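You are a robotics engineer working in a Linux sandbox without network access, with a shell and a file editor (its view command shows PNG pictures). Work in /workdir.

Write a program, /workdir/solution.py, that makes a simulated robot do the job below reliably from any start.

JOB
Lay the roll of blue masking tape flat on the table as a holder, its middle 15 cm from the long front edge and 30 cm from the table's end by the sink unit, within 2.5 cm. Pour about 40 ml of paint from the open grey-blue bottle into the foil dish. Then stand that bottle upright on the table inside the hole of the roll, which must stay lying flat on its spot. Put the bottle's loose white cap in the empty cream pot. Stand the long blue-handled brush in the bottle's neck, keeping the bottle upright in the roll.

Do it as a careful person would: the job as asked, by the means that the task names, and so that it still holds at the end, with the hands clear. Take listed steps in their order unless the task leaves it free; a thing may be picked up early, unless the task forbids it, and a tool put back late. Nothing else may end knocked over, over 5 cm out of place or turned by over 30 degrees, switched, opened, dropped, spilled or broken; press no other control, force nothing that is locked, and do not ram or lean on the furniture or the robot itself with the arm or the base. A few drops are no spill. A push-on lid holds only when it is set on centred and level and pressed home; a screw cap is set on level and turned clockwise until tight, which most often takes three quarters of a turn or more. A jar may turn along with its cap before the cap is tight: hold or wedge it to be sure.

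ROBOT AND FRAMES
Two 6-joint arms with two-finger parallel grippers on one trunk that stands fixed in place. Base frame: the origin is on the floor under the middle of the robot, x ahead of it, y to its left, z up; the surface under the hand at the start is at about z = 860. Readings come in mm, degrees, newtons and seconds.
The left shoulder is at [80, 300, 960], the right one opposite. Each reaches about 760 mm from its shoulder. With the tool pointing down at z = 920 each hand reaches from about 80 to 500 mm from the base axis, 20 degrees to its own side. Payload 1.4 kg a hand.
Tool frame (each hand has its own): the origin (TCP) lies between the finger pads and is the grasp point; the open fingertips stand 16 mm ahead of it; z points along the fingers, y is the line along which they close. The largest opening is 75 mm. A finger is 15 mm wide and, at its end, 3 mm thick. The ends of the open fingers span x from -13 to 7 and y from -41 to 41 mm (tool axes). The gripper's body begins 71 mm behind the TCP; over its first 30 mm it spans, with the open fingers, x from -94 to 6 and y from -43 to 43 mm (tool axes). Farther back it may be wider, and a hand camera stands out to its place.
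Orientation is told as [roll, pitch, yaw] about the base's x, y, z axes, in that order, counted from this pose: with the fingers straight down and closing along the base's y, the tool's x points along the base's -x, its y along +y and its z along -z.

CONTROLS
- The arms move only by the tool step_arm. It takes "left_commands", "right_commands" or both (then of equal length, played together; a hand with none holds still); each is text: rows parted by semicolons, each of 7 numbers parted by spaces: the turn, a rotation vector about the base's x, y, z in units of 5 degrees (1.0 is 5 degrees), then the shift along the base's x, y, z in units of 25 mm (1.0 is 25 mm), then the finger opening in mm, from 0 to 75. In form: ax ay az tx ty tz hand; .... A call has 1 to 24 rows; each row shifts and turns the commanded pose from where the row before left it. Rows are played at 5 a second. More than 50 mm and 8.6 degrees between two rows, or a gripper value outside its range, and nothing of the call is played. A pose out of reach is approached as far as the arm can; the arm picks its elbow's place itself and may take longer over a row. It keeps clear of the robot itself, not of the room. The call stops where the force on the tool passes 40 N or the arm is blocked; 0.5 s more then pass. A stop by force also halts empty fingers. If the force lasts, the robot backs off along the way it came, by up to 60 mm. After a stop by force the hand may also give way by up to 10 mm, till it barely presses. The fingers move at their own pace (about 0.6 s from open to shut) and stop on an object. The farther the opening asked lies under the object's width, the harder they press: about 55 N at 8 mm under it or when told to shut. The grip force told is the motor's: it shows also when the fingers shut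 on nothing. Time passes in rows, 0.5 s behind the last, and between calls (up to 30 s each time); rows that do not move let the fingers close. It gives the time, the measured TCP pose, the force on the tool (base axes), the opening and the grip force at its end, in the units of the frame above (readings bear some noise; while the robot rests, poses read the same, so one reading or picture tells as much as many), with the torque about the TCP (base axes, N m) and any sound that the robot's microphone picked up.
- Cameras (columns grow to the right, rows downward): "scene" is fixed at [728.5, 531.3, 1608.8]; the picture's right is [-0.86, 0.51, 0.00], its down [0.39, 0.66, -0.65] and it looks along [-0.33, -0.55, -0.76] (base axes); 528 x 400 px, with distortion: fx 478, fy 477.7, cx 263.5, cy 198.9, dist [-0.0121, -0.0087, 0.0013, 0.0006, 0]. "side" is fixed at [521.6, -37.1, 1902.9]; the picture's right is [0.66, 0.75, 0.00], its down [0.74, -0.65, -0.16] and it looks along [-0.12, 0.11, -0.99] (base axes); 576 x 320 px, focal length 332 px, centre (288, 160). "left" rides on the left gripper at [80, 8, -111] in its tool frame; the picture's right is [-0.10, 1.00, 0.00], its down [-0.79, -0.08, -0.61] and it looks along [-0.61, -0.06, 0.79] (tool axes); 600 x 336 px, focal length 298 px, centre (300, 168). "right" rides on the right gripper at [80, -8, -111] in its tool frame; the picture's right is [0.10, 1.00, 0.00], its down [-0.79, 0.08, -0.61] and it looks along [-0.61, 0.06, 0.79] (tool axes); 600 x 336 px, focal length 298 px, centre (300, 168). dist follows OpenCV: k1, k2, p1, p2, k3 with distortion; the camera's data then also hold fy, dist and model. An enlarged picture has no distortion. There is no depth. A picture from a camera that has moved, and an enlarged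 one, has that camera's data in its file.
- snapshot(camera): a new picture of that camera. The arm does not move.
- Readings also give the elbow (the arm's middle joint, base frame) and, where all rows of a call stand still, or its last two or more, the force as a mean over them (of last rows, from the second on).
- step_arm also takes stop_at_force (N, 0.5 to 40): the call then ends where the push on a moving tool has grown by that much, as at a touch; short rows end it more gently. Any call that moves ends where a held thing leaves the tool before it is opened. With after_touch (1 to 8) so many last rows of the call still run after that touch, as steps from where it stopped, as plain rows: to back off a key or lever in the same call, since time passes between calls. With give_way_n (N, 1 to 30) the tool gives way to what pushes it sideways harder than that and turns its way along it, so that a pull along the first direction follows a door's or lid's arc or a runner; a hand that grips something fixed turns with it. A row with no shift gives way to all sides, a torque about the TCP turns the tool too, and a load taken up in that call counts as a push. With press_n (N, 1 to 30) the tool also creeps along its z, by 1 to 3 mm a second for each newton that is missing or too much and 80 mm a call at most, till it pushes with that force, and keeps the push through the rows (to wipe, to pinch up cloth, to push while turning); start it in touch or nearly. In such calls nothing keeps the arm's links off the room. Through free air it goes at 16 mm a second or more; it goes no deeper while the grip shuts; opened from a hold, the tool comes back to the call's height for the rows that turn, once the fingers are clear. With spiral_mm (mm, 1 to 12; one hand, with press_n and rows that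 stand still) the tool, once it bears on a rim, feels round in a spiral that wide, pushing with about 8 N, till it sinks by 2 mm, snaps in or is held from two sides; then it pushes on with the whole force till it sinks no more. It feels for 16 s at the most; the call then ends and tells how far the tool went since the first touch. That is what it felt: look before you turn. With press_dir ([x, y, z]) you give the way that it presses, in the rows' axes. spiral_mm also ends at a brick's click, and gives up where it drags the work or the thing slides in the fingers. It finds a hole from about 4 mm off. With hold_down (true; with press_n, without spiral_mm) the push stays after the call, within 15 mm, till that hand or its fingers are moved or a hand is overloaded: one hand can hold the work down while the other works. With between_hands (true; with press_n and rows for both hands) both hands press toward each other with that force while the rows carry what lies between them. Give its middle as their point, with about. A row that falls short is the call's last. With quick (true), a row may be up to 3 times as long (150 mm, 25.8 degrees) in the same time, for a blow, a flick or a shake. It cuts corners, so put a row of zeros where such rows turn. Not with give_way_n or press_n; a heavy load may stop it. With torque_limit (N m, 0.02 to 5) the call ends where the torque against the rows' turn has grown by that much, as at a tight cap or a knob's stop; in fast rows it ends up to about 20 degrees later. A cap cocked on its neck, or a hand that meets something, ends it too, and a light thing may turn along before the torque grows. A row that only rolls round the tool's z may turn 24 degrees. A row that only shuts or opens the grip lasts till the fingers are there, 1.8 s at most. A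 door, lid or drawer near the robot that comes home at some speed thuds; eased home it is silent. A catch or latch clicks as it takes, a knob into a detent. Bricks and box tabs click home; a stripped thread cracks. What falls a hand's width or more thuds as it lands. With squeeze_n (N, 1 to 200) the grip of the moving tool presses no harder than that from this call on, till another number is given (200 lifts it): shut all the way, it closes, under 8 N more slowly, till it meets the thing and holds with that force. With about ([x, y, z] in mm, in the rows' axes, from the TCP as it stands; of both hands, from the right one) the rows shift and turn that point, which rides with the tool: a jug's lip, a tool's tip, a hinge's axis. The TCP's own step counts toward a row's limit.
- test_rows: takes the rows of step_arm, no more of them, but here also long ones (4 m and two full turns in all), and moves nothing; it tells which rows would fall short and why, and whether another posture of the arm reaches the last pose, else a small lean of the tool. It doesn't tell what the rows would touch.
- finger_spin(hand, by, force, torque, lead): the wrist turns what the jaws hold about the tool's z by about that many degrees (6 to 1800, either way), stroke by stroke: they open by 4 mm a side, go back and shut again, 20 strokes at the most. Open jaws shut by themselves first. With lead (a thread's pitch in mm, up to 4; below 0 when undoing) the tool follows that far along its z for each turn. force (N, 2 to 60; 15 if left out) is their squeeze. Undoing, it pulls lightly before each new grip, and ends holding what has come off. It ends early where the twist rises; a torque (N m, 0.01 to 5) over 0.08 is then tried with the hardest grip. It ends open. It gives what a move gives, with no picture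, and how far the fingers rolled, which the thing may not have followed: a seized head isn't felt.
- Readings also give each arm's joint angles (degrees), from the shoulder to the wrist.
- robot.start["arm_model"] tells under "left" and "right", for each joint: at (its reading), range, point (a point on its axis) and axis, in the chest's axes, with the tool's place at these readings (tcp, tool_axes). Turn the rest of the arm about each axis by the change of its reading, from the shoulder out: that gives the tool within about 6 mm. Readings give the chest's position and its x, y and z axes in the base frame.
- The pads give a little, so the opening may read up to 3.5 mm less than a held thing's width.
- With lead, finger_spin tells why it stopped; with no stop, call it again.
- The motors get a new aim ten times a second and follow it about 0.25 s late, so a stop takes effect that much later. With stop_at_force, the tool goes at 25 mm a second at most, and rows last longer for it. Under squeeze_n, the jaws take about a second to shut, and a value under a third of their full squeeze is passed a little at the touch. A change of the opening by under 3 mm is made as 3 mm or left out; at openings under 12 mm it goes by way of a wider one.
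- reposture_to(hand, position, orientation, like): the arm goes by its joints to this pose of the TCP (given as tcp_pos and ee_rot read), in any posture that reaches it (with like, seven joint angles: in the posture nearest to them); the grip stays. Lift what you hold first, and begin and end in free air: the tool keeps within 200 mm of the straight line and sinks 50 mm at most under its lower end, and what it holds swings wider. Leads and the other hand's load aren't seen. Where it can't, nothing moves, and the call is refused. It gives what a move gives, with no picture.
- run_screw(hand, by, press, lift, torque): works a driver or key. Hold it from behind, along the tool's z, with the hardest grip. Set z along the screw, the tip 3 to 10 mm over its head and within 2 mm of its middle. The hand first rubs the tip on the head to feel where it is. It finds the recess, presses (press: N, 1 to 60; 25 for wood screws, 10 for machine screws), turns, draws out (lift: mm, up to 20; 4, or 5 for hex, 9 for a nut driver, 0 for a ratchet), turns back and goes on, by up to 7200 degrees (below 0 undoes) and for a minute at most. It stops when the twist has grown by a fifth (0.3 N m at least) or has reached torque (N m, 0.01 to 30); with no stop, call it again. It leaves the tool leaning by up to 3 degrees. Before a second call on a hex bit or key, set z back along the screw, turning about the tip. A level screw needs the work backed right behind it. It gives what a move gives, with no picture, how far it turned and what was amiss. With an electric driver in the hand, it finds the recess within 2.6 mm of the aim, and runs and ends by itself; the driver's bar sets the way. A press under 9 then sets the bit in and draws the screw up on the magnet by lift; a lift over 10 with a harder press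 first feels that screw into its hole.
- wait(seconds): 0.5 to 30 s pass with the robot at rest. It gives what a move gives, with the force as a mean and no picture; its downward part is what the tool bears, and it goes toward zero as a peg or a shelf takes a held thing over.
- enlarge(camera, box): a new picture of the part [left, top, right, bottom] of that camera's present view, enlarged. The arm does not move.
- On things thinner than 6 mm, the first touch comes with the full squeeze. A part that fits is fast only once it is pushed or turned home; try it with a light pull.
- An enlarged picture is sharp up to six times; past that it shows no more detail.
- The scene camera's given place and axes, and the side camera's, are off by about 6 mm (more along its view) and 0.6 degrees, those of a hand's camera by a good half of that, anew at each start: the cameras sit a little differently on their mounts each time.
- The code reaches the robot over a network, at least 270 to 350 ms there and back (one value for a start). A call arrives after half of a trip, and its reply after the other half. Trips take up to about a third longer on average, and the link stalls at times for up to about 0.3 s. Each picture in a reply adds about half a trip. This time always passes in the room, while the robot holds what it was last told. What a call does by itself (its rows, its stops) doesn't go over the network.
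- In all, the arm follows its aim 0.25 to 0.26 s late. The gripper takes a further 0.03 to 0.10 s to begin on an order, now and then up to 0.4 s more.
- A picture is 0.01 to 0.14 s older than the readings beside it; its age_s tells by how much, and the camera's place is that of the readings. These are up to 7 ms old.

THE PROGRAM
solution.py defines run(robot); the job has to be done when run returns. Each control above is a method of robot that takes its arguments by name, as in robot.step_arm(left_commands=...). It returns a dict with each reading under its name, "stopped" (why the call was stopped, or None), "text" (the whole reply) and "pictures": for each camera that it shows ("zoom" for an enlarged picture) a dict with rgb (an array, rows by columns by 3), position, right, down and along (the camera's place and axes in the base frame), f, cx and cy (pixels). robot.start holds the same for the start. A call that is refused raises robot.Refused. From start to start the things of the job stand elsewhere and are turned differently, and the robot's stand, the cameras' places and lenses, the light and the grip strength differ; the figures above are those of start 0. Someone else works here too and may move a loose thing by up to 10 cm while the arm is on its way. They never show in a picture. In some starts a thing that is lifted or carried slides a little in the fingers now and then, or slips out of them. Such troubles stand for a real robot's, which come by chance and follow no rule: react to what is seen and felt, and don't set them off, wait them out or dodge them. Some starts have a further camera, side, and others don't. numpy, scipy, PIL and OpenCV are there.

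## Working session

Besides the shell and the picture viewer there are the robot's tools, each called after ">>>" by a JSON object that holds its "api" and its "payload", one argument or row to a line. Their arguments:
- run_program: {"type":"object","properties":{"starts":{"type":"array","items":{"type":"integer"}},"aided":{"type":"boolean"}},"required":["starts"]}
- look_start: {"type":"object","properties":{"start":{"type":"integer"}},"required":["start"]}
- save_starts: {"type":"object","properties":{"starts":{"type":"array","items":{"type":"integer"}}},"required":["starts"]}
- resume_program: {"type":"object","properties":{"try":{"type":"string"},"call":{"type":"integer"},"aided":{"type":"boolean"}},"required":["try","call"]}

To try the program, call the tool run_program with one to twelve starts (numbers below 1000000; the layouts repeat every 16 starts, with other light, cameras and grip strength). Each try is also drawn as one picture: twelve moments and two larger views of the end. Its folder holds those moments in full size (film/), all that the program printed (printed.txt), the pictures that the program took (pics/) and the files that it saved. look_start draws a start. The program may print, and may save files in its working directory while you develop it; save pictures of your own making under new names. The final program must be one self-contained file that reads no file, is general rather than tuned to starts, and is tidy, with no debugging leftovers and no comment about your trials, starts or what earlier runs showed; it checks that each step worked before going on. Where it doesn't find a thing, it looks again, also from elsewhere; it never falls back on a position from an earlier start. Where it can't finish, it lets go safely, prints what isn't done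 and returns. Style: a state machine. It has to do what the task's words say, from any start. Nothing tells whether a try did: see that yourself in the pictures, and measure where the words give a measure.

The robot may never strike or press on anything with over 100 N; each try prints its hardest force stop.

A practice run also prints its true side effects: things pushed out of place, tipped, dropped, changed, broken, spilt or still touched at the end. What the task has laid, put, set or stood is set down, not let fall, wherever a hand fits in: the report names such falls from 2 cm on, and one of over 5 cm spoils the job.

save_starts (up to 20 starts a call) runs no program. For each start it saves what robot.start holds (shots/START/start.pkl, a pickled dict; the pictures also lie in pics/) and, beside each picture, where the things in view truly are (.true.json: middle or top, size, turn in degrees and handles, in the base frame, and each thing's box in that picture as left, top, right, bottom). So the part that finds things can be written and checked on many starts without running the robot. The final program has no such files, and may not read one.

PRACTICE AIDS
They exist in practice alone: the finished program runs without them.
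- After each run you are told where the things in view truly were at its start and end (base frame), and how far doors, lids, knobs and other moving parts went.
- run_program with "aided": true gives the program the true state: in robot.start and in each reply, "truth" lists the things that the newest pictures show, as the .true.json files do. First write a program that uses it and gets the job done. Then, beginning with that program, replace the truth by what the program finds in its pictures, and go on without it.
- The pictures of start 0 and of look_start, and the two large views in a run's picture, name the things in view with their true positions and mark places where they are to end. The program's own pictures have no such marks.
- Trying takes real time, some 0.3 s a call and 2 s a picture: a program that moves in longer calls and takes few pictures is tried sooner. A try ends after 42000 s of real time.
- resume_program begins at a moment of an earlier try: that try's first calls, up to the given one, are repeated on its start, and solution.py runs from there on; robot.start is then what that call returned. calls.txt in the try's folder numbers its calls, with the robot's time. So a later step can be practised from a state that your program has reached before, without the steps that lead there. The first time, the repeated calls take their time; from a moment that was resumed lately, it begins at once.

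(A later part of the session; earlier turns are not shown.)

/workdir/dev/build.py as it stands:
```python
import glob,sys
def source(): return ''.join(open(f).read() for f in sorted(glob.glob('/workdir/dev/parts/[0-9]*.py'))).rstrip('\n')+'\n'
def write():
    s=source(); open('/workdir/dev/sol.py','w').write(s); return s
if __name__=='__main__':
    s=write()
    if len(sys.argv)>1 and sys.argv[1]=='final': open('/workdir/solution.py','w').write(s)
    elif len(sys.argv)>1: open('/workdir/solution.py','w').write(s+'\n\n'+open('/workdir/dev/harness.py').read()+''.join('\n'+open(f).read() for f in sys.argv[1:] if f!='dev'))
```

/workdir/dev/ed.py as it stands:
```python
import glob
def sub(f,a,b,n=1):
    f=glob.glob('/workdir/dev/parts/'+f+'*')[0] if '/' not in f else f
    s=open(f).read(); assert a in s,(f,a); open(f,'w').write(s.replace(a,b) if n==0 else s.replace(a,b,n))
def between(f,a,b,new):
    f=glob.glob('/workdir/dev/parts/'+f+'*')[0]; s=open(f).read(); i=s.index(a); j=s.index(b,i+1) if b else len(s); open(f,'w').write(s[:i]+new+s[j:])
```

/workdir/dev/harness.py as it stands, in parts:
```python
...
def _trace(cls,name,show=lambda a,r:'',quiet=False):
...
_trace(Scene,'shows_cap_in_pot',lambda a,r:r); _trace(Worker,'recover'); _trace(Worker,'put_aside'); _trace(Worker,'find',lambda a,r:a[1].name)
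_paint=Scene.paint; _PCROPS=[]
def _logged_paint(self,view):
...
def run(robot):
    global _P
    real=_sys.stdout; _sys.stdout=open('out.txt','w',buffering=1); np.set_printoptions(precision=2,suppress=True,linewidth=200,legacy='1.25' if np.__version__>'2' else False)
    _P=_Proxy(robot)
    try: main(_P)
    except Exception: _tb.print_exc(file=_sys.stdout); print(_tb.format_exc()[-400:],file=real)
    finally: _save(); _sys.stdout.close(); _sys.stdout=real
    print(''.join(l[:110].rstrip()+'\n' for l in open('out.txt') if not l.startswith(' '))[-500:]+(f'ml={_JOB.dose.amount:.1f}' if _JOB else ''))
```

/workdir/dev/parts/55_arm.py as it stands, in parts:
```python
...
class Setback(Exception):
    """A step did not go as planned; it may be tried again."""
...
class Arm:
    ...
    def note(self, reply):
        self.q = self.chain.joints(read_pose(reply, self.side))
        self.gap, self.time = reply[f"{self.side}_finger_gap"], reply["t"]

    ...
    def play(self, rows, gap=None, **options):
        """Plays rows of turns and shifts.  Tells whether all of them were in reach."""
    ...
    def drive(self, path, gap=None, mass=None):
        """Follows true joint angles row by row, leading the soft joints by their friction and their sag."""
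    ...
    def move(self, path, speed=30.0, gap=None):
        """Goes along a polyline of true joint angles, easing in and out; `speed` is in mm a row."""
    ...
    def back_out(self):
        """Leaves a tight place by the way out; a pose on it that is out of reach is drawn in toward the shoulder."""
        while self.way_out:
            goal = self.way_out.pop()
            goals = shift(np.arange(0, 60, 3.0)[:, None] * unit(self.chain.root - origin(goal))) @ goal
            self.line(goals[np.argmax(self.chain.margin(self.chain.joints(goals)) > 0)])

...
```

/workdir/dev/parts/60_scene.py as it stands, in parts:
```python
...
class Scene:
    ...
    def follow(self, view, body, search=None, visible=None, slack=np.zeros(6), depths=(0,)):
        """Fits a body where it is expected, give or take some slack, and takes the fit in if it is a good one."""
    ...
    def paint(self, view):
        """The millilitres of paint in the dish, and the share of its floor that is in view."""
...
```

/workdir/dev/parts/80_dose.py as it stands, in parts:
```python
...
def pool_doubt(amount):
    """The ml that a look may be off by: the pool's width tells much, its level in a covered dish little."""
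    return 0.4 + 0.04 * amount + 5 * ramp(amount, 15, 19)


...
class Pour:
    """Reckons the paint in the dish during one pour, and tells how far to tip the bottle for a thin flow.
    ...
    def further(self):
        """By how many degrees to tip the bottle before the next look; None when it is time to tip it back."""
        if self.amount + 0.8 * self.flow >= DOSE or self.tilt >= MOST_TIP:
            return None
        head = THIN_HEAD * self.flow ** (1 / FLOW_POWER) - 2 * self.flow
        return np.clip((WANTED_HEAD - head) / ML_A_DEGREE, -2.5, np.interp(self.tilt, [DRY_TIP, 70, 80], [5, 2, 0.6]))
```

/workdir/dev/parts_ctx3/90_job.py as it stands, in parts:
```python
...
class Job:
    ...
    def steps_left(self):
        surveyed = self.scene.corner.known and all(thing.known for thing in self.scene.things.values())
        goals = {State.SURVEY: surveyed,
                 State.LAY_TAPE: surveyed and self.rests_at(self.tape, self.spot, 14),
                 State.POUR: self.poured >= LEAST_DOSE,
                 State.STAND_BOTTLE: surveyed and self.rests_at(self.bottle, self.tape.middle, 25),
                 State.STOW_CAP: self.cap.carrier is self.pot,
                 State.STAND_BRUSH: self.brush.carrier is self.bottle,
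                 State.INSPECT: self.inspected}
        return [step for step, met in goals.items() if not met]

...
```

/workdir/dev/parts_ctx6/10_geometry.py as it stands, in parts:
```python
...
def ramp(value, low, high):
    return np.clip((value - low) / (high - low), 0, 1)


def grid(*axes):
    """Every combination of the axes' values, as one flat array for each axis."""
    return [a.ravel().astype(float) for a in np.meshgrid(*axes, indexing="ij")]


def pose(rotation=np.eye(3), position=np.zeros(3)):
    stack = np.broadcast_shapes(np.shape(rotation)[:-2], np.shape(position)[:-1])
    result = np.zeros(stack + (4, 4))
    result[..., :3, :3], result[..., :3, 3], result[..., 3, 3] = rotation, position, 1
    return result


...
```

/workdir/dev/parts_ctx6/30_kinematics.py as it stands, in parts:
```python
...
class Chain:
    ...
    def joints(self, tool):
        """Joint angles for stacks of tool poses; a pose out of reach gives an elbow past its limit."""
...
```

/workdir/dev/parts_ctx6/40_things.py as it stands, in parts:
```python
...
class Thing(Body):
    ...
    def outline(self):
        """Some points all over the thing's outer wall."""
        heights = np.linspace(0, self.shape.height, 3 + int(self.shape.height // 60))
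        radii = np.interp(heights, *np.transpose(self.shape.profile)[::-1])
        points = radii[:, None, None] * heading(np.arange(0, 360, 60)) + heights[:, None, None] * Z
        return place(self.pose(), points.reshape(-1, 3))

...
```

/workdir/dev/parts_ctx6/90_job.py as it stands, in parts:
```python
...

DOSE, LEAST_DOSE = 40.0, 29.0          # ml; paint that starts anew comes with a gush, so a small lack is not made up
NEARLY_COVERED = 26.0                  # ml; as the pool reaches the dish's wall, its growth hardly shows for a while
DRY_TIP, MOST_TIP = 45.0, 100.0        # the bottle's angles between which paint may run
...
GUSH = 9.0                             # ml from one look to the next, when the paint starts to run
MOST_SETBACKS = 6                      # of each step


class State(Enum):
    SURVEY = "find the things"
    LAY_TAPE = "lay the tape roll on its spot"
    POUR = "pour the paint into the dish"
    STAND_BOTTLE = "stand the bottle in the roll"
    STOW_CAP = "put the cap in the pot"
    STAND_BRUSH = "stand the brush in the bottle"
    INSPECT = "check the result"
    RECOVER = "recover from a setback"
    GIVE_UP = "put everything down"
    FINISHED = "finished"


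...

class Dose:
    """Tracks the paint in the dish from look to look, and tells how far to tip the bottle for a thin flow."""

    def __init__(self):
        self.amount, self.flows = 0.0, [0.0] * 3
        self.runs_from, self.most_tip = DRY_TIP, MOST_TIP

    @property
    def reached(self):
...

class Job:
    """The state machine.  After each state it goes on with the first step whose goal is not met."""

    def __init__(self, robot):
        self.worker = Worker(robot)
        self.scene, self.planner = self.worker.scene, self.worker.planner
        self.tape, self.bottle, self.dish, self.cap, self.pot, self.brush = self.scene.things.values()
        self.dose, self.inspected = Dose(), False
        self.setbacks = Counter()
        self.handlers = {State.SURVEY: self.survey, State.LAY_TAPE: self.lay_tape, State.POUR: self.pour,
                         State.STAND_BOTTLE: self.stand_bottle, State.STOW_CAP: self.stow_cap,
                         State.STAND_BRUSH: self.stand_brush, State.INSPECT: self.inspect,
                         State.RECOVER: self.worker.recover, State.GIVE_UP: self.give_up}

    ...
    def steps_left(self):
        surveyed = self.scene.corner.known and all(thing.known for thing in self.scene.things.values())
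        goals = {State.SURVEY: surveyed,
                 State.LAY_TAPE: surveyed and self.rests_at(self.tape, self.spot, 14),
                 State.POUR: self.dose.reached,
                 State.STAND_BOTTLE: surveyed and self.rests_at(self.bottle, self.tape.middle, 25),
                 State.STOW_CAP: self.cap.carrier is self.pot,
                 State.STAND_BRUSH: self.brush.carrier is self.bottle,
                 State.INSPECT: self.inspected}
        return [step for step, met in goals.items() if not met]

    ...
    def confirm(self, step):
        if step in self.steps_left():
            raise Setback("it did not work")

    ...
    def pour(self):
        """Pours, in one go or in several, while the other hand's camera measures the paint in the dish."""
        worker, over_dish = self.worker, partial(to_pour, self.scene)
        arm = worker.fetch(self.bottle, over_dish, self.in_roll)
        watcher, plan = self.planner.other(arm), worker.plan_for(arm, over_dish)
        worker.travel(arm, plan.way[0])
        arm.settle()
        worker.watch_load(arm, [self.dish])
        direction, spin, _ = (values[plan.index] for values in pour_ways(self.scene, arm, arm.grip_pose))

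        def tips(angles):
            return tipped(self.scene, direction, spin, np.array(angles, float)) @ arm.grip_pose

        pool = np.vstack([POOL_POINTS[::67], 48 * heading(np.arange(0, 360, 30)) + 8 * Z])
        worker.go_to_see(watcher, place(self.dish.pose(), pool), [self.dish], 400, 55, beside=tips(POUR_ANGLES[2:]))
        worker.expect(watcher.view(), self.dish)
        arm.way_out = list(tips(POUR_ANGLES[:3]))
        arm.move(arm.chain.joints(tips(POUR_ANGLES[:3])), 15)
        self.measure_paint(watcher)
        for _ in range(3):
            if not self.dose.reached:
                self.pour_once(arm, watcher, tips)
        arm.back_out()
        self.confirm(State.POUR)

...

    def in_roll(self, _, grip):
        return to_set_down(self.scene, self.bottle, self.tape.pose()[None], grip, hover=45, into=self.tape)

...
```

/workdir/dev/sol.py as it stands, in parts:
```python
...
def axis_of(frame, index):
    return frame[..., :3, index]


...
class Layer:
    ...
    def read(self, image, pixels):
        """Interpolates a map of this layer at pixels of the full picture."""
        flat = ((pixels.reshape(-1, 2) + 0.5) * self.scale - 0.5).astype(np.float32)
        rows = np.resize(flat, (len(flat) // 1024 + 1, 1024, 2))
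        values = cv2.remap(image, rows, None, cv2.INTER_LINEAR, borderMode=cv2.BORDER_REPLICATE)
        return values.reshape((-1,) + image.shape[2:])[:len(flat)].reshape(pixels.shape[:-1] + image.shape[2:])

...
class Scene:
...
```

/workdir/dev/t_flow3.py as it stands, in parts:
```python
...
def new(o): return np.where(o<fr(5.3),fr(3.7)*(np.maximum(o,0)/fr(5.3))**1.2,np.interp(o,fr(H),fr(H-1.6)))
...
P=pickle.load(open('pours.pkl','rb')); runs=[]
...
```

```bash
cd /workdir/dev; python - <<'E'
from ed import *
between('90','DOSE, LEAST_DOSE = 40.0','class State','''MOST_SETBACKS = 6                      # of each step


''')
between('90','class Dose:','class Job:','')
sub('90','self.dose, self.inspected = Dose(), False','self.poured, self.inspected = 0.0, False')
sub('90','State.POUR: self.dose.reached','State.POUR: self.poured >= LEAST_DOSE')
between('90','''        self.measure_paint(watcher)
        for _ in range(3):''','    def in_roll','''        self.check_paint(watcher)
        for _ in range(3):
            if self.poured < LEAST_DOSE:
                self.pour_once(arm, watcher, tips)
        arm.back_out()
        self.confirm(State.POUR)

    def measure_paint(self, watcher):
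        view = watcher.view(self.dish.outline())
        fit = self.scene.follow(view, self.dish)
        amount, share = self.scene.paint(view)
        if share < 0.45 or fit.quality < 0.2:
            raise Setback("the dish is not in plain view")
        return amount

    def check_paint(self, watcher):
        """Keeps the reckoned amount within what the pool at rest allows."""
        seen = (self.measure_paint(watcher) + self.measure_paint(watcher)) / 2
        self.poured = np.clip(self.poured, max(seen - 1.8 * pool_doubt(seen), 0), seen + 1.2 * pool_doubt(seen))

    def pour_once(self, arm, watcher, tips):
        """Tips the bottle bit by bit, and tips it back just before the dose is in the dish."""
        angle, pour = DRY_TIP, Pour(self.poured, tilt_of(self.bottle.pose()), arm.time)
        while (further := pour.further()) is not None:
            angle += further
            if angle > MOST_TIP:
                break
            arm.drive(arm.chain.joints(tips([angle, angle])))
            pour.note(self.measure_paint(watcher), tilt_of(self.bottle.pose()), arm.time)
            self.poured = pour.amount
        arm.move(arm.chain.joints(tips(np.linspace(angle, DRY_TIP, 5))), 25)
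        arm.play(np.zeros((8, 6)))
        self.check_paint(watcher)

''')
sub('80',' or self.tilt >= MOST_TIP:',':')
E
sed -n 1,125p parts/10_geometry.py | grep -n "def " ; sed -n 118,126p parts/70_grips.py; sed -n '/def axis_of/,/^$/p;/def bearing/,/^$/p' parts/10_geometry.py; tail -c 200 parts/75_worker.py | cat -A | tail -4
```

```text
29:def length(v):
33:def unit(v):
37:def vector(x, y, z):
41:def heading(degrees):
45:def bearing(v):
49:def ramp(value, low, high):
53:def grid(*axes):
58:def pose(rotation=np.eye(3), position=np.zeros(3)):
65:def shift(position):
69:def turn(axis, degrees):
74:def origin(frame):
78:def axis_of(frame, index):
82:def inverse(frame):
87:def place(frame, points):
92:def twist(xi):
97:def untwist(frame):
101:def twists_in(frame, axes, pivots):
107:def adjoint(source, frame):
113:def blend(first, last, fractions):
121:def tool_pose(position, azimuth, tilt, roll=0.0):
    hand = hand_balls(CAP_RELEASE, np.zeros(3))
    rims = 15.3 * heading(np.arange(0, 360, 30)) + np.array([0, cap.shape.height])[:, None, None] * Z
    points = place(turned, np.vstack([hand[hand[:, 4] > 0, :3], place(inverse(grip), rims.reshape(-1, 3))]))
    lowest = points[..., 2].min(1)
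    heights = points[..., 2] - lowest[:, None]
    cap_tilt = np.degrees(np.arccos(np.clip(axis_of(turned @ inverse(grip), 2)[:, 2], -1, 1)))
    ways, merits = [], []
    for level in np.arange(12, 48, 4.0):
        walls = np.interp(level + heights, [0, 60, 62, 68], [26, 31, 31, 100])
def bearing(v):
    return np.degrees(np.arctan2(v[..., 1], v[..., 0]))

def axis_of(frame, index):
    return frame[..., :3, index]

        if missed:$
            self.find(missed)$
$
$
```

```bash
cd /workdir/dev; python - <<'E'
from ed import *
sub('10','''def inverse(frame):''','''def tilt_of(frame):
    """Degrees between a frame's z axis and the vertical."""
    return np.degrees(np.arccos(np.clip(frame[..., 2, 2], -1, 1)))


def inverse(frame):''')
sub('70','cap_tilt = np.degrees(np.arccos(np.clip(axis_of(turned @ inverse(grip), 2)[:, 2], -1, 1)))','cap_tilt = tilt_of(turned @ inverse(grip))')
open('parts/80_dose.py','a').write('\n\n')
sub('/workdir/dev/harness.py',"f'ml={_JOB.dose.amount:.1f}'","f'ml={_JOB.poured:.1f}'")
sub('/workdir/dev/harness.py',"_paint=Scene.paint;","_trace(Pour,'note',lambda a,r:f'amount {a[0].amount:.1f} flow {a[0].flow:.2f} brim {np.average(a[0].brim,weights=np.exp(a[0].misfits.min()-a[0].misfits)):.2f}')\n_paint=Scene.paint;")
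E
python build.py; cat > t_dose2.py <<'E'
import sol,numpy as np,pickle,time,sys
from t_flow3 import new,P
np.set_printoptions(precision=1,suppress=True,linewidth=220)
if 'r' in sys.argv[1]:
  for name,r in P.items():
    if name[:3]<'019' or name[:3]>'021' or r[:,3].max()<20: continue
    i=np.argmax(r[:,3]>2); j=i+np.argmax(r[i:,1]<60) if name[:3]!='021' else i+31
    p=sol.Pour(0.,r[0,1],r[0,0]); o=[]; t0=time.process_time()
    for t,a,_,m in r[1:j]:
        m=float(new(m)); p.note(m,a,t); o.append(f'{m:.0f}/{p.amount:.0f}')
    w=np.exp(p.misfits.min()-p.misfits); b=np.average(p.brim,weights=w); sd=np.sqrt(np.cov(p.poured,aweights=w,ddof=0))
    print(name[-7:],f'{(time.process_time()-t0)/j*1000:.0f}ms off {np.nanmean((r[:,2]-r[:,1])[r[:,1]>70]):+.1f} brim {b:.1f} sd {sd:.1f} flow {p.flow:.1f}',' '.join(o[i-1:]),'| static',new(r[j:j+2,3]))
if 's' in sys.argv[1]:
  rng=np.random.default_rng(1)
  for label,k,n,th,sdfill in (('same',.09,3.56,77.05,.2),('n2.6',.27,2.6,77.8,.3),('fill',.09,3.56,77.05,2.5),('thin',.18,3.56,77.05,.3)):
    res=[]
    for run in range(40):
        th0=th+sdfill*rng.normal(); on=th0+rng.uniform(4,10.5); off=.5+.8*rng.normal(); kk=k*np.exp(.1*rng.normal()); ph=rng.uniform(0,17)
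        V=A=t=0; rel=False; cmd=ang=45.; p=sol.Pour(0.,45.,0.); fr=0; delay=rng.uniform(0,1.8)
        def go(a,T):
            global V,A,t,rel,delay
            for _ in range(int(round(T/.05))):
                if a>on: delay-=.05; rel=rel or delay<0
                V+=.05*rel*kk*(max(8.2*(a-th0)-V,0)/20)**n; A+=.05*(V-A)/1.2; t+=.05
        while (f:=p.further()) is not None and cmd<100:
            cmd+=f; go(ang,.9)
            if abs(cmd-ang)>.3: ang=cmd+.12*rng.normal()
            go(ang,.95); seen=A*(1+.03*rng.normal()) if A<17 else min(A,17+.5*(A-17)) if A<24 else A+1+5*np.sin(2*np.pi*(A+ph)/17)
            p.note(seen,ang+off+.1*rng.normal(),t); fr+=1
        go(ang,.7); go(ang-2,.3); res.append((on-th0,V,p.amount,fr))
    res=np.array(res); g=res[:,0]<7
    print(label,'gentle',res[g,1].mean().round(1),res[g,1].std().round(1),'gush',res[~g,1].mean().round(1),res[~g,1].std().round(1),'range',res[:,1].min().round(),res[:,1].max().round(),'frames',res[:,3].mean())
E
python t_dose2.py rs
```

```text
tart177 9ms off +0.0 brim 77.1 sd 3.6 flow 1.5 8/22 18/24 | static [29.7 29.7]
tart182 10ms off -0.6 brim 77.8 sd 0.4 flow 1.1 3/4 5/6 6/8 7/9 9/11 10/13 14/15 16/17 17/19 21/20 21/22 22/24 24/26 | static [38.3 37.6]
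tart183 10ms off -0.4 brim 77.5 sd 0.7 flow 1.5 1/2 5/7 7/9 9/10 10/11 11/13 13/15 15/16 18/18 21/20 21/21 22/23 22/26 24/29 29/32 | static [40.4 40.4]
tart185 10ms off -0.1 brim 76.9 sd 0.6 flow 1.2 1/1 4/6 6/8 8/9 9/11 11/13 12/15 15/16 16/18 19/20 22/22 23/23 25/25 31/27 | static [40.4 39.7]
tart186 9ms off -1.6 brim 79.5 sd 1.7 flow 1.1 2/4 8/13 11/14 13/15 13/15 13/16 13/17 13/19 13/21 13/23 14/26 14/30 14/33 18/37 34/39 | static [42.4 42.4]
tart188 11ms off -0.0 brim 77.3 sd 0.5 flow 1.8 1/2 3/5 5/7 6/8 8/10 9/12 11/14 14/16 17/18 20/19 21/20 21/22 21/24 21/27 24/30 | static [40.4 40.4]
tart189 10ms off -0.1 brim 77.2 sd 0.6 flow 1.2 2/3 4/6 6/7 7/9 9/11 11/13 13/15 15/16 17/19 19/21 22/22 22/24 24/26 28/29 | static [39.7 39.7]
tart191 10ms off -0.9 brim 78.0 sd 0.8 flow 1.0 4/11 10/16 13/15 14/15 15/16 18/17 21/18 21/19 21/20 24/22 | static [30.7 30.7]
tart192 11ms off +1.6 brim 75.7 sd 0.7 flow 1.8 2/2 5/8 8/11 11/13 13/15 15/18 23/21 | static [26.9 26.9]
tart193 11ms off +0.5 brim 76.6 sd 0.6 flow 1.4 3/5 6/9 9/11 11/13 13/15 17/19 19/21 22/24 | static [36.9 36.3]
tart194 11ms off -0.4 brim 77.3 sd 1.7 flow 0.8 5/15 14/19 20/21 | static [21.5 21.8]
tart195 11ms off -1.5 brim 78.5 sd 0.9 flow 1.3 1/1 5/10 9/12 11/13 13/17 17/20 22/23 | static [30.7 30.7]
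tart196 11ms off -0.4 brim 77.6 sd 1.5 flow 2.4 6/18 15/22 | static [21.9 22.5]
tart197 11ms off +0.7 brim 76.0 sd 4.7 flow 2.5 7/17 21/24 | static [31.2 31.2]
tart198 11ms off -0.7 brim 77.9 sd 0.7 flow 1.7 1/2 5/8 8/10 10/13 13/16 14/18 19/21 | static [21.8 21.8]
tart200 11ms off -0.5 brim 77.6 sd 0.5 flow 1.2 3/5 6/8 8/10 10/13 12/15 17/18 19/21 | static [20.9 20.9]
tart202 11ms off -0.5 brim 77.5 sd 1.5 flow 1.4 4/9 11/17 15/19 18/21 26/24 | static [29.4 29.4]
tart203 11ms off -0.9 brim 78.0 sd 1.2 flow 1.2 3/9 9/15 13/16 19/19 | static [21.1 20.9]
tart206 11ms off -0.6 brim 77.4 sd 3.6 flow 2.7 7/19 18/25 | static [32.9 32.2]
tart207 11ms off -1.0 brim 77.6 sd 4.9 flow 2.6 9/27 24/32 | static [39. 39.]
tart198 8ms off -0.6 brim 77.7 sd 0.5 flow 1.2 2/2 4/4 6/7 7/8 8/10 10/12 11/14 13/15 17/17 17/19 19/21 22/23 21/26 26/27 25/29 30/31 33/33 36/35 40/37 43/39 42/41 41/43 43/45 46/47 48/49 50/52 55/54 56/55 57/58 56/60 59/62 | static [62.8 64.4]
tart203 8ms off -0.7 brim 77.8 sd 0.3 flow 1.4 1/1 2/3 4/5 5/6 6/7 7/9 8/10 9/12 11/13 13/15 15/17 16/18 18/20 19/22 20/24 22/26 22/28 25/30 29/32 30/34 32/36 35/38 38/40 41/42 43/44 43/46 44/48 45/50 47/53 52/54 55/57 | static [56.1 56.1]
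same gentle 40.3 0.8 gush 38.9 3.4 range 25.0 42.0 frames 34.375
n2.6 gentle 40.6 1.1 gush 41.8 1.2 range 39.0 44.0 frames 35.25
fill gentle 40.1 1.1 gush 36.6 8.4 range 12.0 45.0 frames 34.45
thin gentle 39.2 1.1 gush 39.1 2.3 range 33.0 44.0 frames 32.575
```

```bash
cd /workdir/dev; grep "paint t" ../runs/019_start186/out.txt | tail -20 | awk '{printf "%s %s %s | ",$2,$3,$4}'; echo; grep -v "^ " ../runs/019_start186/printed.txt | head; cp ../runs/019_start186/paint.jpg m1.jpg
```

```text
t=273.0 angle=82.7 ml=0.0 | t=275.0 angle=83.7 ml=0.1 | t=276.9 angle=84.8 ml=0.0 | t=278.8 angle=85.8 ml=4.4 | t=280.7 angle=85.8 ml=13.4 | t=282.6 angle=84.5 ml=18.4 | t=284.5 angle=83.8 ml=21.3 | t=286.4 angle=84.3 ml=21.3 | t=288.3 angle=85.0 ml=21.3 | t=290.3 angle=85.1 ml=21.3 | t=292.2 angle=86.1 ml=21.3 | t=294.1 angle=86.9 ml=21.3 | t=296.0 angle=87.1 ml=21.3 | t=297.9 angle=88.0 ml=22.3 | t=299.8 angle=88.6 ml=21.7 | t=301.7 angle=89.1 ml=22.3 | t=303.6 angle=89.7 ml=27.9 | t=305.6 angle=89.0 ml=44.5 | t=312.7 angle=45.3 ml=53.9 | t=312.7 angle=45.3 ml=53.9 | 
The job is done.
ml=53.9/53.9
```

View /workdir/dev/m1.jpg

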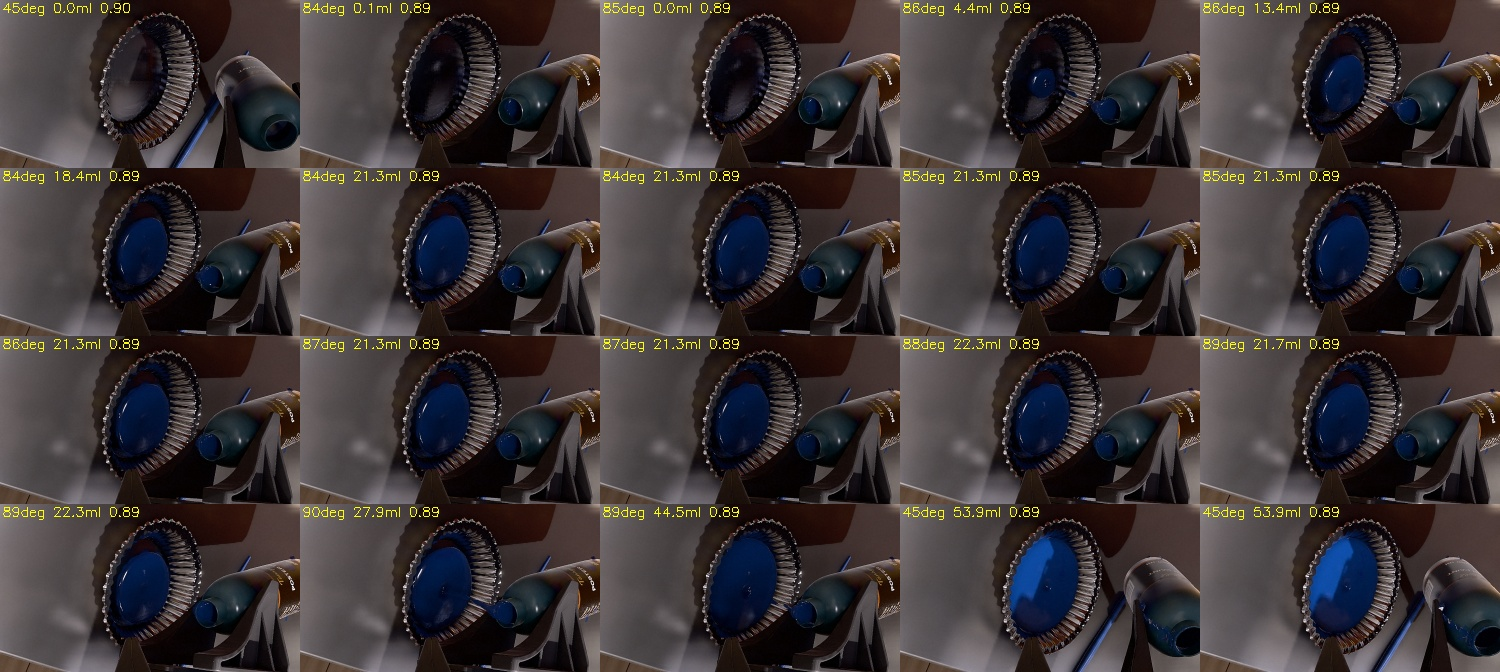

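```bash
cd /workdir/dev; cat > parts/80_dose.py <<'E'
# ----------------------------------------------------------------------------------------------------
# Dosing the paint
# ----------------------------------------------------------------------------------------------------

DOSE = 40.0                            # ml
COVERING, RISEN = 24.0, 33.0           # ml that cover the dish's floor; what a pool at rest shows once it holds more
DRY_TIP, MOST_TIP = 45.0, 100.0        # the bottle's tilts between which paint may run
USUAL_BRIM = 77.5                      # the tilt at which the paint is commonly level with the bottle's lip
ML_A_DEGREE = 8.2                      # the head: what each further degree lifts over the lip
UNIT_HEAD, FLOW_POWER = 39.5, 3.56     # the head that makes 1 ml a second, and the power that the flow grows with
WANTED_HEAD, MOST_HEAD = 45.0, 85.0    # for a thin stream that does not break off; for a full neck
POOL_LAG = 1.2                         # s from the lip until the pool has grown
LOOK_LAG, STOP_LAG = 0.95, 0.85        # s from a new tilt to the look, and from the look until tipping back tells


def pool_doubt(amount):
    """The ml that a look may be off by: the pool's width tells much, its level in a covered dish little."""
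    return 0.4 + 0.04 * amount + 3.5 * ramp(amount, 15, 19)


def misfit(error):
    """Minus the log likelihood of an error, in units of its doubt, allowing for outliers."""
    return 2.5 * np.log1p(error ** 2 / 4)


class Pour:
    """Reckons the paint in the dish during one pour, and tells how far to tip the bottle for a thin stream.

    The flow is worked out from the bottle's tilt for many guesses of how full the bottle is and of when the paint
    breaks over its lip.  Each guess is weighed by how well it fits the pool that is seen.
    """

    def __init__(self, amount, tilt, time):
        self.tilt, self.time = tilt, time
        self.guess_anew(amount)

    def guess_anew(self, amount):
        self.brims, self.onsets = grid(np.arange(60, 96, 0.15), self.time + np.arange(0, 100, 0.3))
        self.poured = self.pooled = np.full(len(self.brims), amount)
        self.flows, self.misfits = np.zeros(len(self.brims)), misfit((self.brims - USUAL_BRIM) / 1.5)
        self.amount, self.flow = amount, 0.0

    def run_until(self, time):
        step = max(time - self.time, 0) / 6
        for _ in range(6):
            self.time += step
            heads = np.clip(ML_A_DEGREE * (self.tilt - self.brims) - self.poured, 0, MOST_HEAD)
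            self.flows = (heads / UNIT_HEAD) ** FLOW_POWER * (self.onsets < self.time)
            run = np.minimum(self.flows * np.clip(self.time - self.onsets, 0, step), heads)
            self.pooled = self.pooled + (self.poured + run / 2 - self.pooled) * -np.expm1(-step / POOL_LAG)
            self.poured = self.poured + run

    def note(self, seen, tilt, time):
        """Takes a look at the pool that follows a change of the tilt."""
        self.run_until(time - LOOK_LAG)
        self.tilt = tilt
        self.run_until(time)
        self.misfits += misfit((self.pooled - seen) / pool_doubt(np.minimum(self.pooled, seen)))
        likely = partial(np.average, weights=np.exp(self.misfits.min() - self.misfits))
        self.flow = np.expm1(likely(np.log1p(self.flows)))
        self.amount = likely(self.poured) + STOP_LAG * self.flow
        broken_off = likely(self.pooled) > seen + 2.5 * pool_doubt(seen)
        if broken_off:
            self.guess_anew(seen)

    def further(self):
        """By how many degrees to tip the bottle before the next look; None when it is time to tip it back."""
        if self.amount + 0.7 * min(self.flow, 4) >= DOSE:
            return None
        head = UNIT_HEAD * self.flow ** (1 / FLOW_POWER) - 2 * self.flow
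        return np.clip((WANTED_HEAD - head) / ML_A_DEGREE, -1.2, np.interp(self.tilt, [DRY_TIP, 70, 80], [5, 2, 0.6]))


E
python - <<'E'
from ed import *
sub('90','self.poured, self.inspected = 0.0, False','self.dosed = self.inspected = False')
sub('90','State.POUR: self.poured >= LEAST_DOSE','State.POUR: self.dosed')
between('90','''        self.check_paint(watcher)
        for _ in range(3):''','    def in_roll','''        amount = self.check_paint(watcher)
        for _ in range(3):
            if not self.dosed:
                self.pour_once(arm, watcher, tips, amount)
                amount = self.check_paint(watcher)
        arm.back_out()
        self.confirm(State.POUR)

    def measure_paint(self, watcher):
        view = watcher.view(self.dish.outline())
        fit = self.scene.follow(view, self.dish)
        amount, share = self.scene.paint(view)
        if share < 0.45 or fit.quality < 0.2:
            raise Setback("the dish is not in plain view")
        return amount

    def check_paint(self, watcher):
        """Sees by the pool at rest whether the dose is in the dish, and tells how much is there if it is not."""
        seen = (self.measure_paint(watcher) + self.measure_paint(watcher)) / 2
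        self.dosed = seen >= RISEN
        return min(seen, COVERING)

    def pour_once(self, arm, watcher, tips, amount):
        """Tips the bottle bit by bit, and tips it back just before the dose is in the dish."""
        angle, pour = DRY_TIP, Pour(amount, tilt_of(self.bottle.pose()), arm.time)
        while (further := pour.further()) is not None and angle + further < MOST_TIP:
            angle += further
            arm.drive(arm.chain.joints(tips([angle, angle])))
            pour.note(self.measure_paint(watcher), tilt_of(self.bottle.pose()), arm.time)
        arm.move(arm.chain.joints(tips(np.linspace(angle, DRY_TIP, 5))), 25)
        arm.play(np.zeros((8, 6)))
        print(f"The dish holds about {pour.amount:.0f} ml by the bottle's tilt.")

''')
sub('/workdir/dev/harness.py',"+(f'ml={_JOB.poured:.1f}' if _JOB else '')","")
sub('/workdir/dev/harness.py',"a[0].brim,","a[0].brims,")
sub('/workdir/dev/t_dose2.py','p.brim,','p.brims,')
sub('/workdir/dev/t_dose2.py','''                V+=.05*rel''','''                if rel and 8.2*(a-th0)-V<(33 if n>3 else 26) and V>4 and a<amax-.2: rel=False; on=th0+V/8.2+rng.uniform(4,10.5); delay=rng.uniform(0,1.8); br+=1
                V+=.05*rel''')
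sub('/workdir/dev/t_dose2.py','global V,A,t,rel,delay','global V,A,t,rel,delay,on,br,amax\n            amax=max(a,amax)')
sub('/workdir/dev/t_dose2.py','V=A=t=0;','V=A=t=br=amax=0; on0=on;')
sub('/workdir/dev/t_dose2.py','go(ang,.7); go(ang-2,.3); res.append((on-th0,V,p.amount,fr))','b=br; go(ang,.7); go(ang-2,.3); res.append((on0-th0,V,p.amount,fr,b))')
sub('/workdir/dev/t_dose2.py',"'frames',res[:,3].mean()","'frames',res[:,3].mean(),'breaks',res[:,4].sum(),np.sort(res[:,1])[[1,2,3,-4,-3,-2]]")
sub('/workdir/dev/t_dose2.py',"range(40)","range(60)")
E
python build.py; python t_dose2.py rs | cut -c1-210
```

```text
tart177 11ms off +0.0 brim 77.0 sd 3.4 flow 1.6 8/23 18/25 | static [29.7 29.7]
tart182 11ms off -0.6 brim 77.8 sd 0.4 flow 1.1 3/5 5/6 6/8 7/9 9/11 10/13 14/16 16/17 17/19 21/20 21/22 22/24 24/26 | static [38.3 37.6]
tart183 11ms off -0.4 brim 77.4 sd 0.6 flow 1.5 1/2 5/7 7/9 9/10 10/11 11/13 13/15 15/16 18/18 21/20 21/21 22/23 22/26 24/29 29/32 | static [40.4 40.4]
tart185 12ms off -0.1 brim 76.9 sd 0.6 flow 1.2 1/1 4/6 6/8 8/9 9/11 11/13 12/15 15/17 16/18 19/20 22/22 23/23 25/25 31/28 | static [40.4 39.7]
tart186 11ms off -1.6 brim 77.7 sd 5.8 flow 3.2 2/4 8/13 11/14 13/15 13/15 13/16 13/17 13/13 13/13 13/13 14/13 14/13 14/13 18/27 34/41 | static [42.4 42.4]
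tart188 12ms off -0.0 brim 77.3 sd 0.4 flow 1.8 1/2 3/5 5/7 6/8 8/10 9/12 11/14 14/16 17/18 20/19 21/20 21/22 21/24 21/27 24/30 | static [40.4 40.4]
tart189 12ms off -0.1 brim 77.2 sd 0.6 flow 1.2 2/3 4/6 6/7 7/9 9/11 11/13 13/15 15/16 17/19 19/21 22/23 22/24 24/26 28/29 | static [39.7 39.7]
tart191 12ms off -0.9 brim 77.9 sd 0.7 flow 1.0 4/12 10/16 13/15 14/15 15/16 18/18 21/19 21/19 21/21 24/22 | static [30.7 30.7]
tart192 13ms off +1.6 brim 75.6 sd 0.6 flow 1.8 2/3 5/8 8/11 11/13 13/15 15/18 23/22 | static [26.9 26.9]
tart193 12ms off +0.5 brim 76.6 sd 0.6 flow 1.4 3/5 6/9 9/11 11/13 13/15 17/19 19/21 22/24 | static [36.9 36.3]
tart194 12ms off -0.4 brim 77.2 sd 1.5 flow 0.8 5/16 14/19 20/22 | static [21.5 21.8]
tart195 12ms off -1.5 brim 78.5 sd 0.8 flow 1.3 1/1 5/10 9/12 11/13 13/17 17/20 22/23 | static [30.7 30.7]
tart196 13ms off -0.4 brim 77.6 sd 1.5 flow 2.3 6/20 15/22 | static [21.9 22.5]
tart197 15ms off +0.7 brim 75.1 sd 3.6 flow 3.1 7/19 21/28 | static [31.2 31.2]
tart198 14ms off -0.7 brim 77.9 sd 0.7 flow 1.7 1/2 5/8 8/10 10/13 13/16 14/18 19/21 | static [21.8 21.8]
tart200 13ms off -0.5 brim 77.5 sd 0.5 flow 1.2 3/5 6/8 8/10 10/13 12/15 17/19 19/21 | static [20.9 20.9]
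tart202 15ms off -0.5 brim 77.5 sd 1.3 flow 1.4 4/10 11/17 15/19 18/21 26/24 | static [29.4 29.4]
tart203 13ms off -0.9 brim 77.9 sd 0.9 flow 1.3 3/10 9/15 13/16 19/19 | static [21.1 20.9]
tart206 14ms off -0.6 brim 77.2 sd 3.1 flow 2.8 7/20 18/26 | static [32.9 32.2]
tart207 13ms off -1.0 brim 77.6 sd 4.5 flow 2.6 9/26 24/32 | static [39. 39.]
tart198 10ms off -0.6 brim 77.7 sd 0.4 flow 1.2 2/3 4/5 6/7 7/8 8/10 10/12 11/14 13/15 17/17 17/19 19/21 22/23 21/26 26/28 25/29 30/31 33/33 36/35 40/37 43/39 42/41 41/43 43/46 46/48 48/49 50/52 55/54 56/55 57/
tart203 10ms off -0.7 brim 77.8 sd 0.2 flow 1.4 1/1 2/3 4/5 5/6 6/7 7/9 8/10 9/12 11/13 13/15 15/17 16/18 18/20 19/22 20/24 22/26 22/28 25/30 29/32 30/34 32/36 35/38 38/40 41/42 43/44 43/46 44/48 45/50 47/53 52
same gentle 40.1 1.1 gush 39.5 1.4 range 36.0 42.0 frames 33.45 breaks 0.0 [35.9 36.7 37.3 41.8 41.8 41.9]
n2.6 gentle 40.3 1.2 gush 42.2 1.8 range 38.0 47.0 frames 33.78333333333333 breaks 0.0 [38.3 38.6 38.7 44.3 44.9 45.6]
fill gentle 40.0 1.1 gush 38.8 3.1 range 28.0 42.0 frames 33.1 breaks 0.0 [31.2 36.  36.3 42.  42.  42.1]
thin gentle 42.1 5.5 gush 36.8 4.6 range 24.0 62.0 frames 31.733333333333334 breaks 14.0 [30.5 31.6 32.6 51.  53.3 53.8]
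```

```bash
cd /workdir/dev; python build.py dev; python -c "import ast;ast.parse(open('/workdir/solution.py').read())"; awk 'length>122' sol.py; python -m pyflakes sol.py 2>&1 | head
```

```text
python3.13: No module named pyflakes
```

>>> {"api": "run_program", "payload": {
  "starts": [195,206,200,207,197,186],
  "aided": true
}}

```text
start 195: the program ran to its end; ended at 683 s after 300 calls; force stops 0; side effects: none; picture: runs/025_start195/film.png
truly, at the start (base frame, mm): masking tape middle [496.0, 246.0, 872.0], turned 104.0 degrees; steel table top [880.0, -300.0, 860.0], turned -180.0 degrees; paint bottle middle [483.0, -60.0, 933.0], turned -177.0 degrees; foil dish middle [537.0, -220.0, 872.0], turned 9.0 degrees; paint bottle cap middle [500.0, 0.0, 868.0], turned -180.0 degrees; mixing pot middle [651.0, -57.0, 890.0], turned 75.0 degrees; art brush middle [583.0, -337.0, 865.0], turned 173.0 degrees; paint blue top [483.0, -60.0, 864.0], turned -177.0 degrees; glue stick middle [740.0, -320.0, 904.0], turned -90.0 degrees; glue stick cap middle [740.0, -320.0, 943.0], turned -90.0 degrees; flower painting middle [755.0, 320.0, 860.0], turned -169.0 degrees; rubber stamp middle [740.0, -420.0, 899.0], turned -102.0 degrees; blunt pencil middle [758.0, -222.0, 864.0], turned -91.0 degrees; blunt pencil middle [771.0, -258.0, 864.0], turned -82.0 degrees; sun painting middle [770.0, 205.0, 860.0], turned 172.0 degrees; blunt pencil middle [778.0, -191.0, 864.0], turned -97.0 degrees
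truly, at the end (base frame, mm): masking tape middle [571.0, 96.0, 872.0], turned 92.0 degrees; steel table top [880.0, -300.0, 860.0], turned -180.0 degrees; paint bottle middle [574.0, 96.0, 933.0], turned 173.0 degrees; foil dish middle [537.0, -220.0, 872.0], turned 9.0 degrees; paint bottle cap middle [658.0, -54.0, 872.0], turned 155.0 degrees; mixing pot middle [651.0, -57.0, 890.0], turned 75.0 degrees; art brush middle [574.0, 98.0, 976.0], turned -89.0 degrees; paint blue top [574.0, 96.0, 864.0], turned 173.0 degrees
truly, parts that move: turntable plate turns from 0 (shut) to 360 (open) degrees: 0 at the start, 0 to 0 on the way, 0 at the end; ink pad lid turns from 0 (shut) to 115 (open) degrees: -0 at the start, -0 to -0 on the way, -0 at the end
The dish holds about 40 ml by the bottle's tilt.
The job is done.

start 206: the program ran to its end; ended at 589 s after 260 calls; force stops 0; side effects: none; picture: runs/025_start206/film.png
truly, at the start (base frame, mm): masking tape middle [499.0, 252.0, 872.0], turned 170.0 degrees; steel table top [830.0, -300.0, 860.0], turned -180.0 degrees; paint bottle middle [413.0, -76.0, 933.0], turned -66.0 degrees; foil dish middle [533.0, -214.0, 872.0], turned 113.0 degrees; paint bottle cap middle [450.0, 0.0, 868.0], turned -180.0 degrees; mixing pot middle [585.0, -43.0, 890.0], turned -111.0 degrees; art brush middle [485.0, -371.0, 865.0], turned -177.0 degrees; paint blue top [413.0, -76.0, 864.0], turned -66.0 degrees; glue stick middle [690.0, -320.0, 904.0], turned -90.0 degrees; glue stick cap middle [690.0, -320.0, 943.0], turned -90.0 degrees; flower painting middle [705.0, 320.0, 860.0], turned -169.0 degrees; rubber stamp middle [690.0, -420.0, 899.0], turned -102.0 degrees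; blunt pencil middle [708.0, -222.0, 864.0], turned -91.0 degrees; blunt pencil middle [721.0, -258.0, 864.0], turned -82.0 degrees; sun painting middle [720.0, 205.0, 860.0], turned 172.0 degrees; blunt pencil middle [728.0, -191.0, 864.0], turned -97.0 degrees
truly, at the end (base frame, mm): masking tape middle [521.0, 98.0, 872.0], turned 164.0 degrees; steel table top [830.0, -300.0, 860.0], turned -180.0 degrees; paint bottle middle [522.0, 102.0, 933.0], turned -83.0 degrees; foil dish middle [533.0, -214.0, 872.0], turned 113.0 degrees; paint bottle cap middle [592.0, -39.0, 872.0], turned 171.0 degrees; mixing pot middle [585.0, -43.0, 890.0], turned -111.0 degrees; art brush middle [523.0, 104.0, 976.0], turned -110.0 degrees; paint blue top [522.0, 102.0, 864.0], turned -83.0 degrees; glue stick cap middle [690.0, -320.0, 943.0], turned -90.0 degrees; glue stick middle [690.0, -320.0, 904.0], turned -90.0 degrees
truly, parts that move: turntable plate turns from 0 (shut) to 360 (open) degrees: 0 at the start, 0 to 0 on the way, 0 at the end; ink pad lid turns from 0 (shut) to 115 (open) degrees: -0 at the start, -0 to -0 on the way, -0 at the end
The dish holds about 42 ml by the bottle's tilt.
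The job is done.

start 200: the program ran to its end; ended at 694 s after 305 calls; force stops 0; side effects: none; picture: runs/025_start200/film.png
truly, at the start (base frame, mm): masking tape middle [599.0, 186.0, 872.0], turned -102.0 degrees; paint bottle middle [573.0, -81.0, 933.0], turned 56.0 degrees; foil dish middle [643.0, -218.0, 872.0], turned 97.0 degrees; paint bottle cap middle [550.0, 0.0, 868.0], turned -180.0 degrees; mixing pot middle [687.0, -90.0, 890.0], turned 87.0 degrees; art brush middle [586.0, -359.0, 865.0], turned 152.0 degrees; paint blue top [573.0, -81.0, 864.0], turned 56.0 degrees; glue stick middle [790.0, -320.0, 904.0], turned -90.0 degrees; glue stick cap middle [790.0, -320.0, 943.0], turned -90.0 degrees; flower painting middle [805.0, 320.0, 860.0], turned -169.0 degrees; blunt pencil middle [808.0, -222.0, 864.0], turned -91.0 degrees; blunt pencil middle [821.0, -258.0, 864.0], turned -82.0 degrees; sun painting middle [820.0, 205.0, 860.0], turned 172.0 degrees; blunt pencil middle [828.0, -191.0, 864.0], turned -97.0 degrees
truly, at the end (base frame, mm): masking tape middle [623.0, 101.0, 872.0], turned -126.0 degrees; steel table top [930.0, -300.0, 860.0], turned -180.0 degrees; paint bottle middle [626.0, 101.0, 933.0], turned 63.0 degrees; foil dish middle [643.0, -218.0, 872.0], turned 97.0 degrees; paint bottle cap middle [695.0, -87.0, 872.0], turned 166.0 degrees; mixing pot middle [687.0, -90.0, 890.0], turned 87.0 degrees; art brush middle [623.0, 103.0, 976.0], turned -43.0 degrees; paint blue top [626.0, 101.0, 864.0], turned 63.0 degrees
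truly, parts that move: turntable plate turns from 0 (shut) to 360 (open) degrees: 0 at the start, 0 to 0 on the way, 0 at the end; ink pad lid turns from 0 (shut) to 115 (open) degrees: -0 at the start, -0 to -0 on the way, -0 at the end
The dish holds about 41 ml by the bottle's tilt.
The job is done.

start 207: the program ran to its end; ended at 568 s after 260 calls; force stops 0; side effects: none; picture: runs/025_start207/film.png
truly, at the start (base frame, mm): masking tape middle [556.0, 311.0, 872.0], turned -162.0 degrees; steel table top [830.0, -300.0, 860.0], turned -180.0 degrees; paint bottle middle [403.0, -99.0, 933.0], turned 121.0 degrees; foil dish middle [520.0, -200.0, 872.0], turned -180.0 degrees; paint bottle cap middle [450.0, 0.0, 868.0], turned -180.0 degrees; mixing pot middle [562.0, -74.0, 890.0], turned -164.0 degrees; art brush middle [506.0, -365.0, 865.0], turned 140.0 degrees; paint blue top [403.0, -99.0, 864.0], turned 121.0 degrees; glue stick middle [690.0, -320.0, 904.0], turned -90.0 degrees; glue stick cap middle [690.0, -320.0, 943.0], turned -90.0 degrees; rubber stamp middle [690.0, -420.0, 899.0], turned -102.0 degrees; blunt pencil middle [708.0, -222.0, 864.0], turned -91.0 degrees; blunt pencil middle [721.0, -258.0, 864.0], turned -82.0 degrees; blunt pencil middle [728.0, -191.0, 864.0], turned -97.0 degrees; blank card middle [712.0, -105.0, 860.0], turned -173.0 degrees; wooden plaque middle [710.0, -540.0, 864.0], turned -180.0 degrees
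truly, at the end (base frame, mm): masking tape middle [520.0, 101.0, 872.0], turned 172.0 degrees; steel table top [830.0, -300.0, 860.0], turned -180.0 degrees; paint bottle middle [524.0, 100.0, 933.0], turned 119.0 degrees; foil dish middle [520.0, -200.0, 872.0], turned 180.0 degrees; paint bottle cap middle [564.0, -74.0, 872.0], turned 169.0 degrees; mixing pot middle [562.0, -74.0, 890.0], turned -164.0 degrees; art brush middle [522.0, 101.0, 976.0], turned -120.0 degrees; paint blue top [524.0, 100.0, 864.0], turned 119.0 degrees; glue stick cap middle [690.0, -320.0, 943.0], turned -90.0 degrees; glue stick middle [690.0, -320.0, 904.0], turned -90.0 degrees; rubber stamp middle [690.0, -420.0, 899.0], turned -102.0 degrees
truly, parts that move: turntable plate turns from 0 (shut) to 360 (open) degrees: 0 at the start, 0 to 0 on the way, 0 at the end; ink pad lid turns from 0 (shut) to 115 (open) degrees: -0 at the start, -0 to -0 on the way, -0 at the end
The dish holds about 41 ml by the bottle's tilt.
The job is done.

start 197: the program ran to its end; ended at 608 s after 274 calls; force stops 0; side effects: none; picture: runs/025_start197/film.png
truly, at the start (base frame, mm): masking tape middle [566.0, 180.0, 872.0], turned 101.0 degrees; steel table top [880.0, -300.0, 860.0], turned -180.0 degrees; paint bottle middle [519.0, -68.0, 933.0], turned -123.0 degrees; foil dish middle [487.0, -190.0, 872.0], turned -103.0 degrees; paint bottle cap middle [500.0, 0.0, 868.0], turned -180.0 degrees; mixing pot middle [615.0, -56.0, 890.0], turned 42.0 degrees; art brush middle [512.0, -399.0, 865.0], turned 112.0 degrees; paint blue top [519.0, -68.0, 864.0], turned -123.0 degrees; glue stick middle [740.0, -320.0, 904.0], turned -90.0 degrees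; glue stick cap middle [740.0, -320.0, 943.0], turned -90.0 degrees; flower painting middle [755.0, 320.0, 860.0], turned -169.0 degrees; rubber stamp middle [740.0, -420.0, 899.0], turned -102.0 degrees; blunt pencil middle [758.0, -222.0, 864.0], turned -91.0 degrees; blunt pencil middle [771.0, -258.0, 864.0], turned -82.0 degrees; sun painting middle [770.0, 205.0, 860.0], turned 172.0 degrees; blunt pencil middle [778.0, -191.0, 864.0], turned -97.0 degrees
truly, at the end (base frame, mm): masking tape middle [572.0, 103.0, 872.0], turned 78.0 degrees; steel table top [880.0, -300.0, 860.0], turned -180.0 degrees; paint bottle middle [575.0, 103.0, 933.0], turned -98.0 degrees; foil dish middle [487.0, -190.0, 872.0], turned -103.0 degrees; paint bottle cap middle [623.0, -51.0, 872.0], turned 168.0 degrees; mixing pot middle [615.0, -56.0, 890.0], turned 42.0 degrees; art brush middle [576.0, 104.0, 976.0], turned -128.0 degrees; paint blue top [575.0, 103.0, 864.0], turned -98.0 degrees
truly, parts that move: turntable plate turns from 0 (shut) to 360 (open) degrees: 0 at the start, 0 to 0 on the way, 0 at the end; ink pad lid turns from 0 (shut) to 115 (open) degrees: -0 at the start, -0 to -0 on the way, -0 at the end
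The dish holds about 39 ml by the bottle's tilt.
Setback while trying to stand the brush in the bottle: the brush has been moved
The job is done.

start 186: the program ran to its end; ended at 591 s after 269 calls; force stops 0; side effects: none; picture: runs/025_start186/film.png
truly, at the start (base frame, mm): masking tape middle [624.0, 265.0, 872.0], turned 95.0 degrees; steel table top [880.0, -300.0, 860.0], turned -180.0 degrees; paint bottle middle [494.0, -63.0, 933.0], turned 89.0 degrees; foil dish middle [523.0, -222.0, 872.0], turned 178.0 degrees; paint bottle cap middle [500.0, 0.0, 868.0], turned -180.0 degrees; mixing pot middle [648.0, -78.0, 890.0], turned 154.0 degrees; art brush middle [510.0, -343.0, 865.0], turned 168.0 degrees; paint blue top [494.0, -63.0, 864.0], turned 89.0 degrees; glue stick middle [740.0, -320.0, 904.0], turned -90.0 degrees; glue stick cap middle [740.0, -320.0, 943.0], turned -90.0 degrees; flower painting middle [755.0, 320.0, 860.0], turned -169.0 degrees; rubber stamp middle [740.0, -420.0, 899.0], turned -102.0 degrees; blunt pencil middle [758.0, -222.0, 864.0], turned -91.0 degrees; blunt pencil middle [771.0, -258.0, 864.0], turned -82.0 degrees; sun painting middle [770.0, 205.0, 860.0], turned 172.0 degrees; blunt pencil middle [778.0, -191.0, 864.0], turned -97.0 degrees
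truly, at the end (base frame, mm): masking tape middle [573.0, 103.0, 872.0], turned 64.0 degrees; steel table top [880.0, -300.0, 860.0], turned -180.0 degrees; paint bottle middle [573.0, 102.0, 933.0], turned 95.0 degrees; foil dish middle [523.0, -222.0, 872.0], turned 178.0 degrees; paint bottle cap middle [654.0, -72.0, 872.0], turned 134.0 degrees; mixing pot middle [648.0, -78.0, 890.0], turned 154.0 degrees; art brush middle [573.0, 103.0, 976.0], turned -116.0 degrees; paint blue top [573.0, 102.0, 864.0], turned 95.0 degrees
truly, parts that move: turntable plate turns from 0 (shut) to 360 (open) degrees: 0 at the start, 0 to 0 on the way, 0 at the end; ink pad lid turns from 0 (shut) to 115 (open) degrees: -0 at the start, -0 to -0 on the way, -0 at the end
The dish holds about 40 ml by the bottle's tilt.
The job is done.
```

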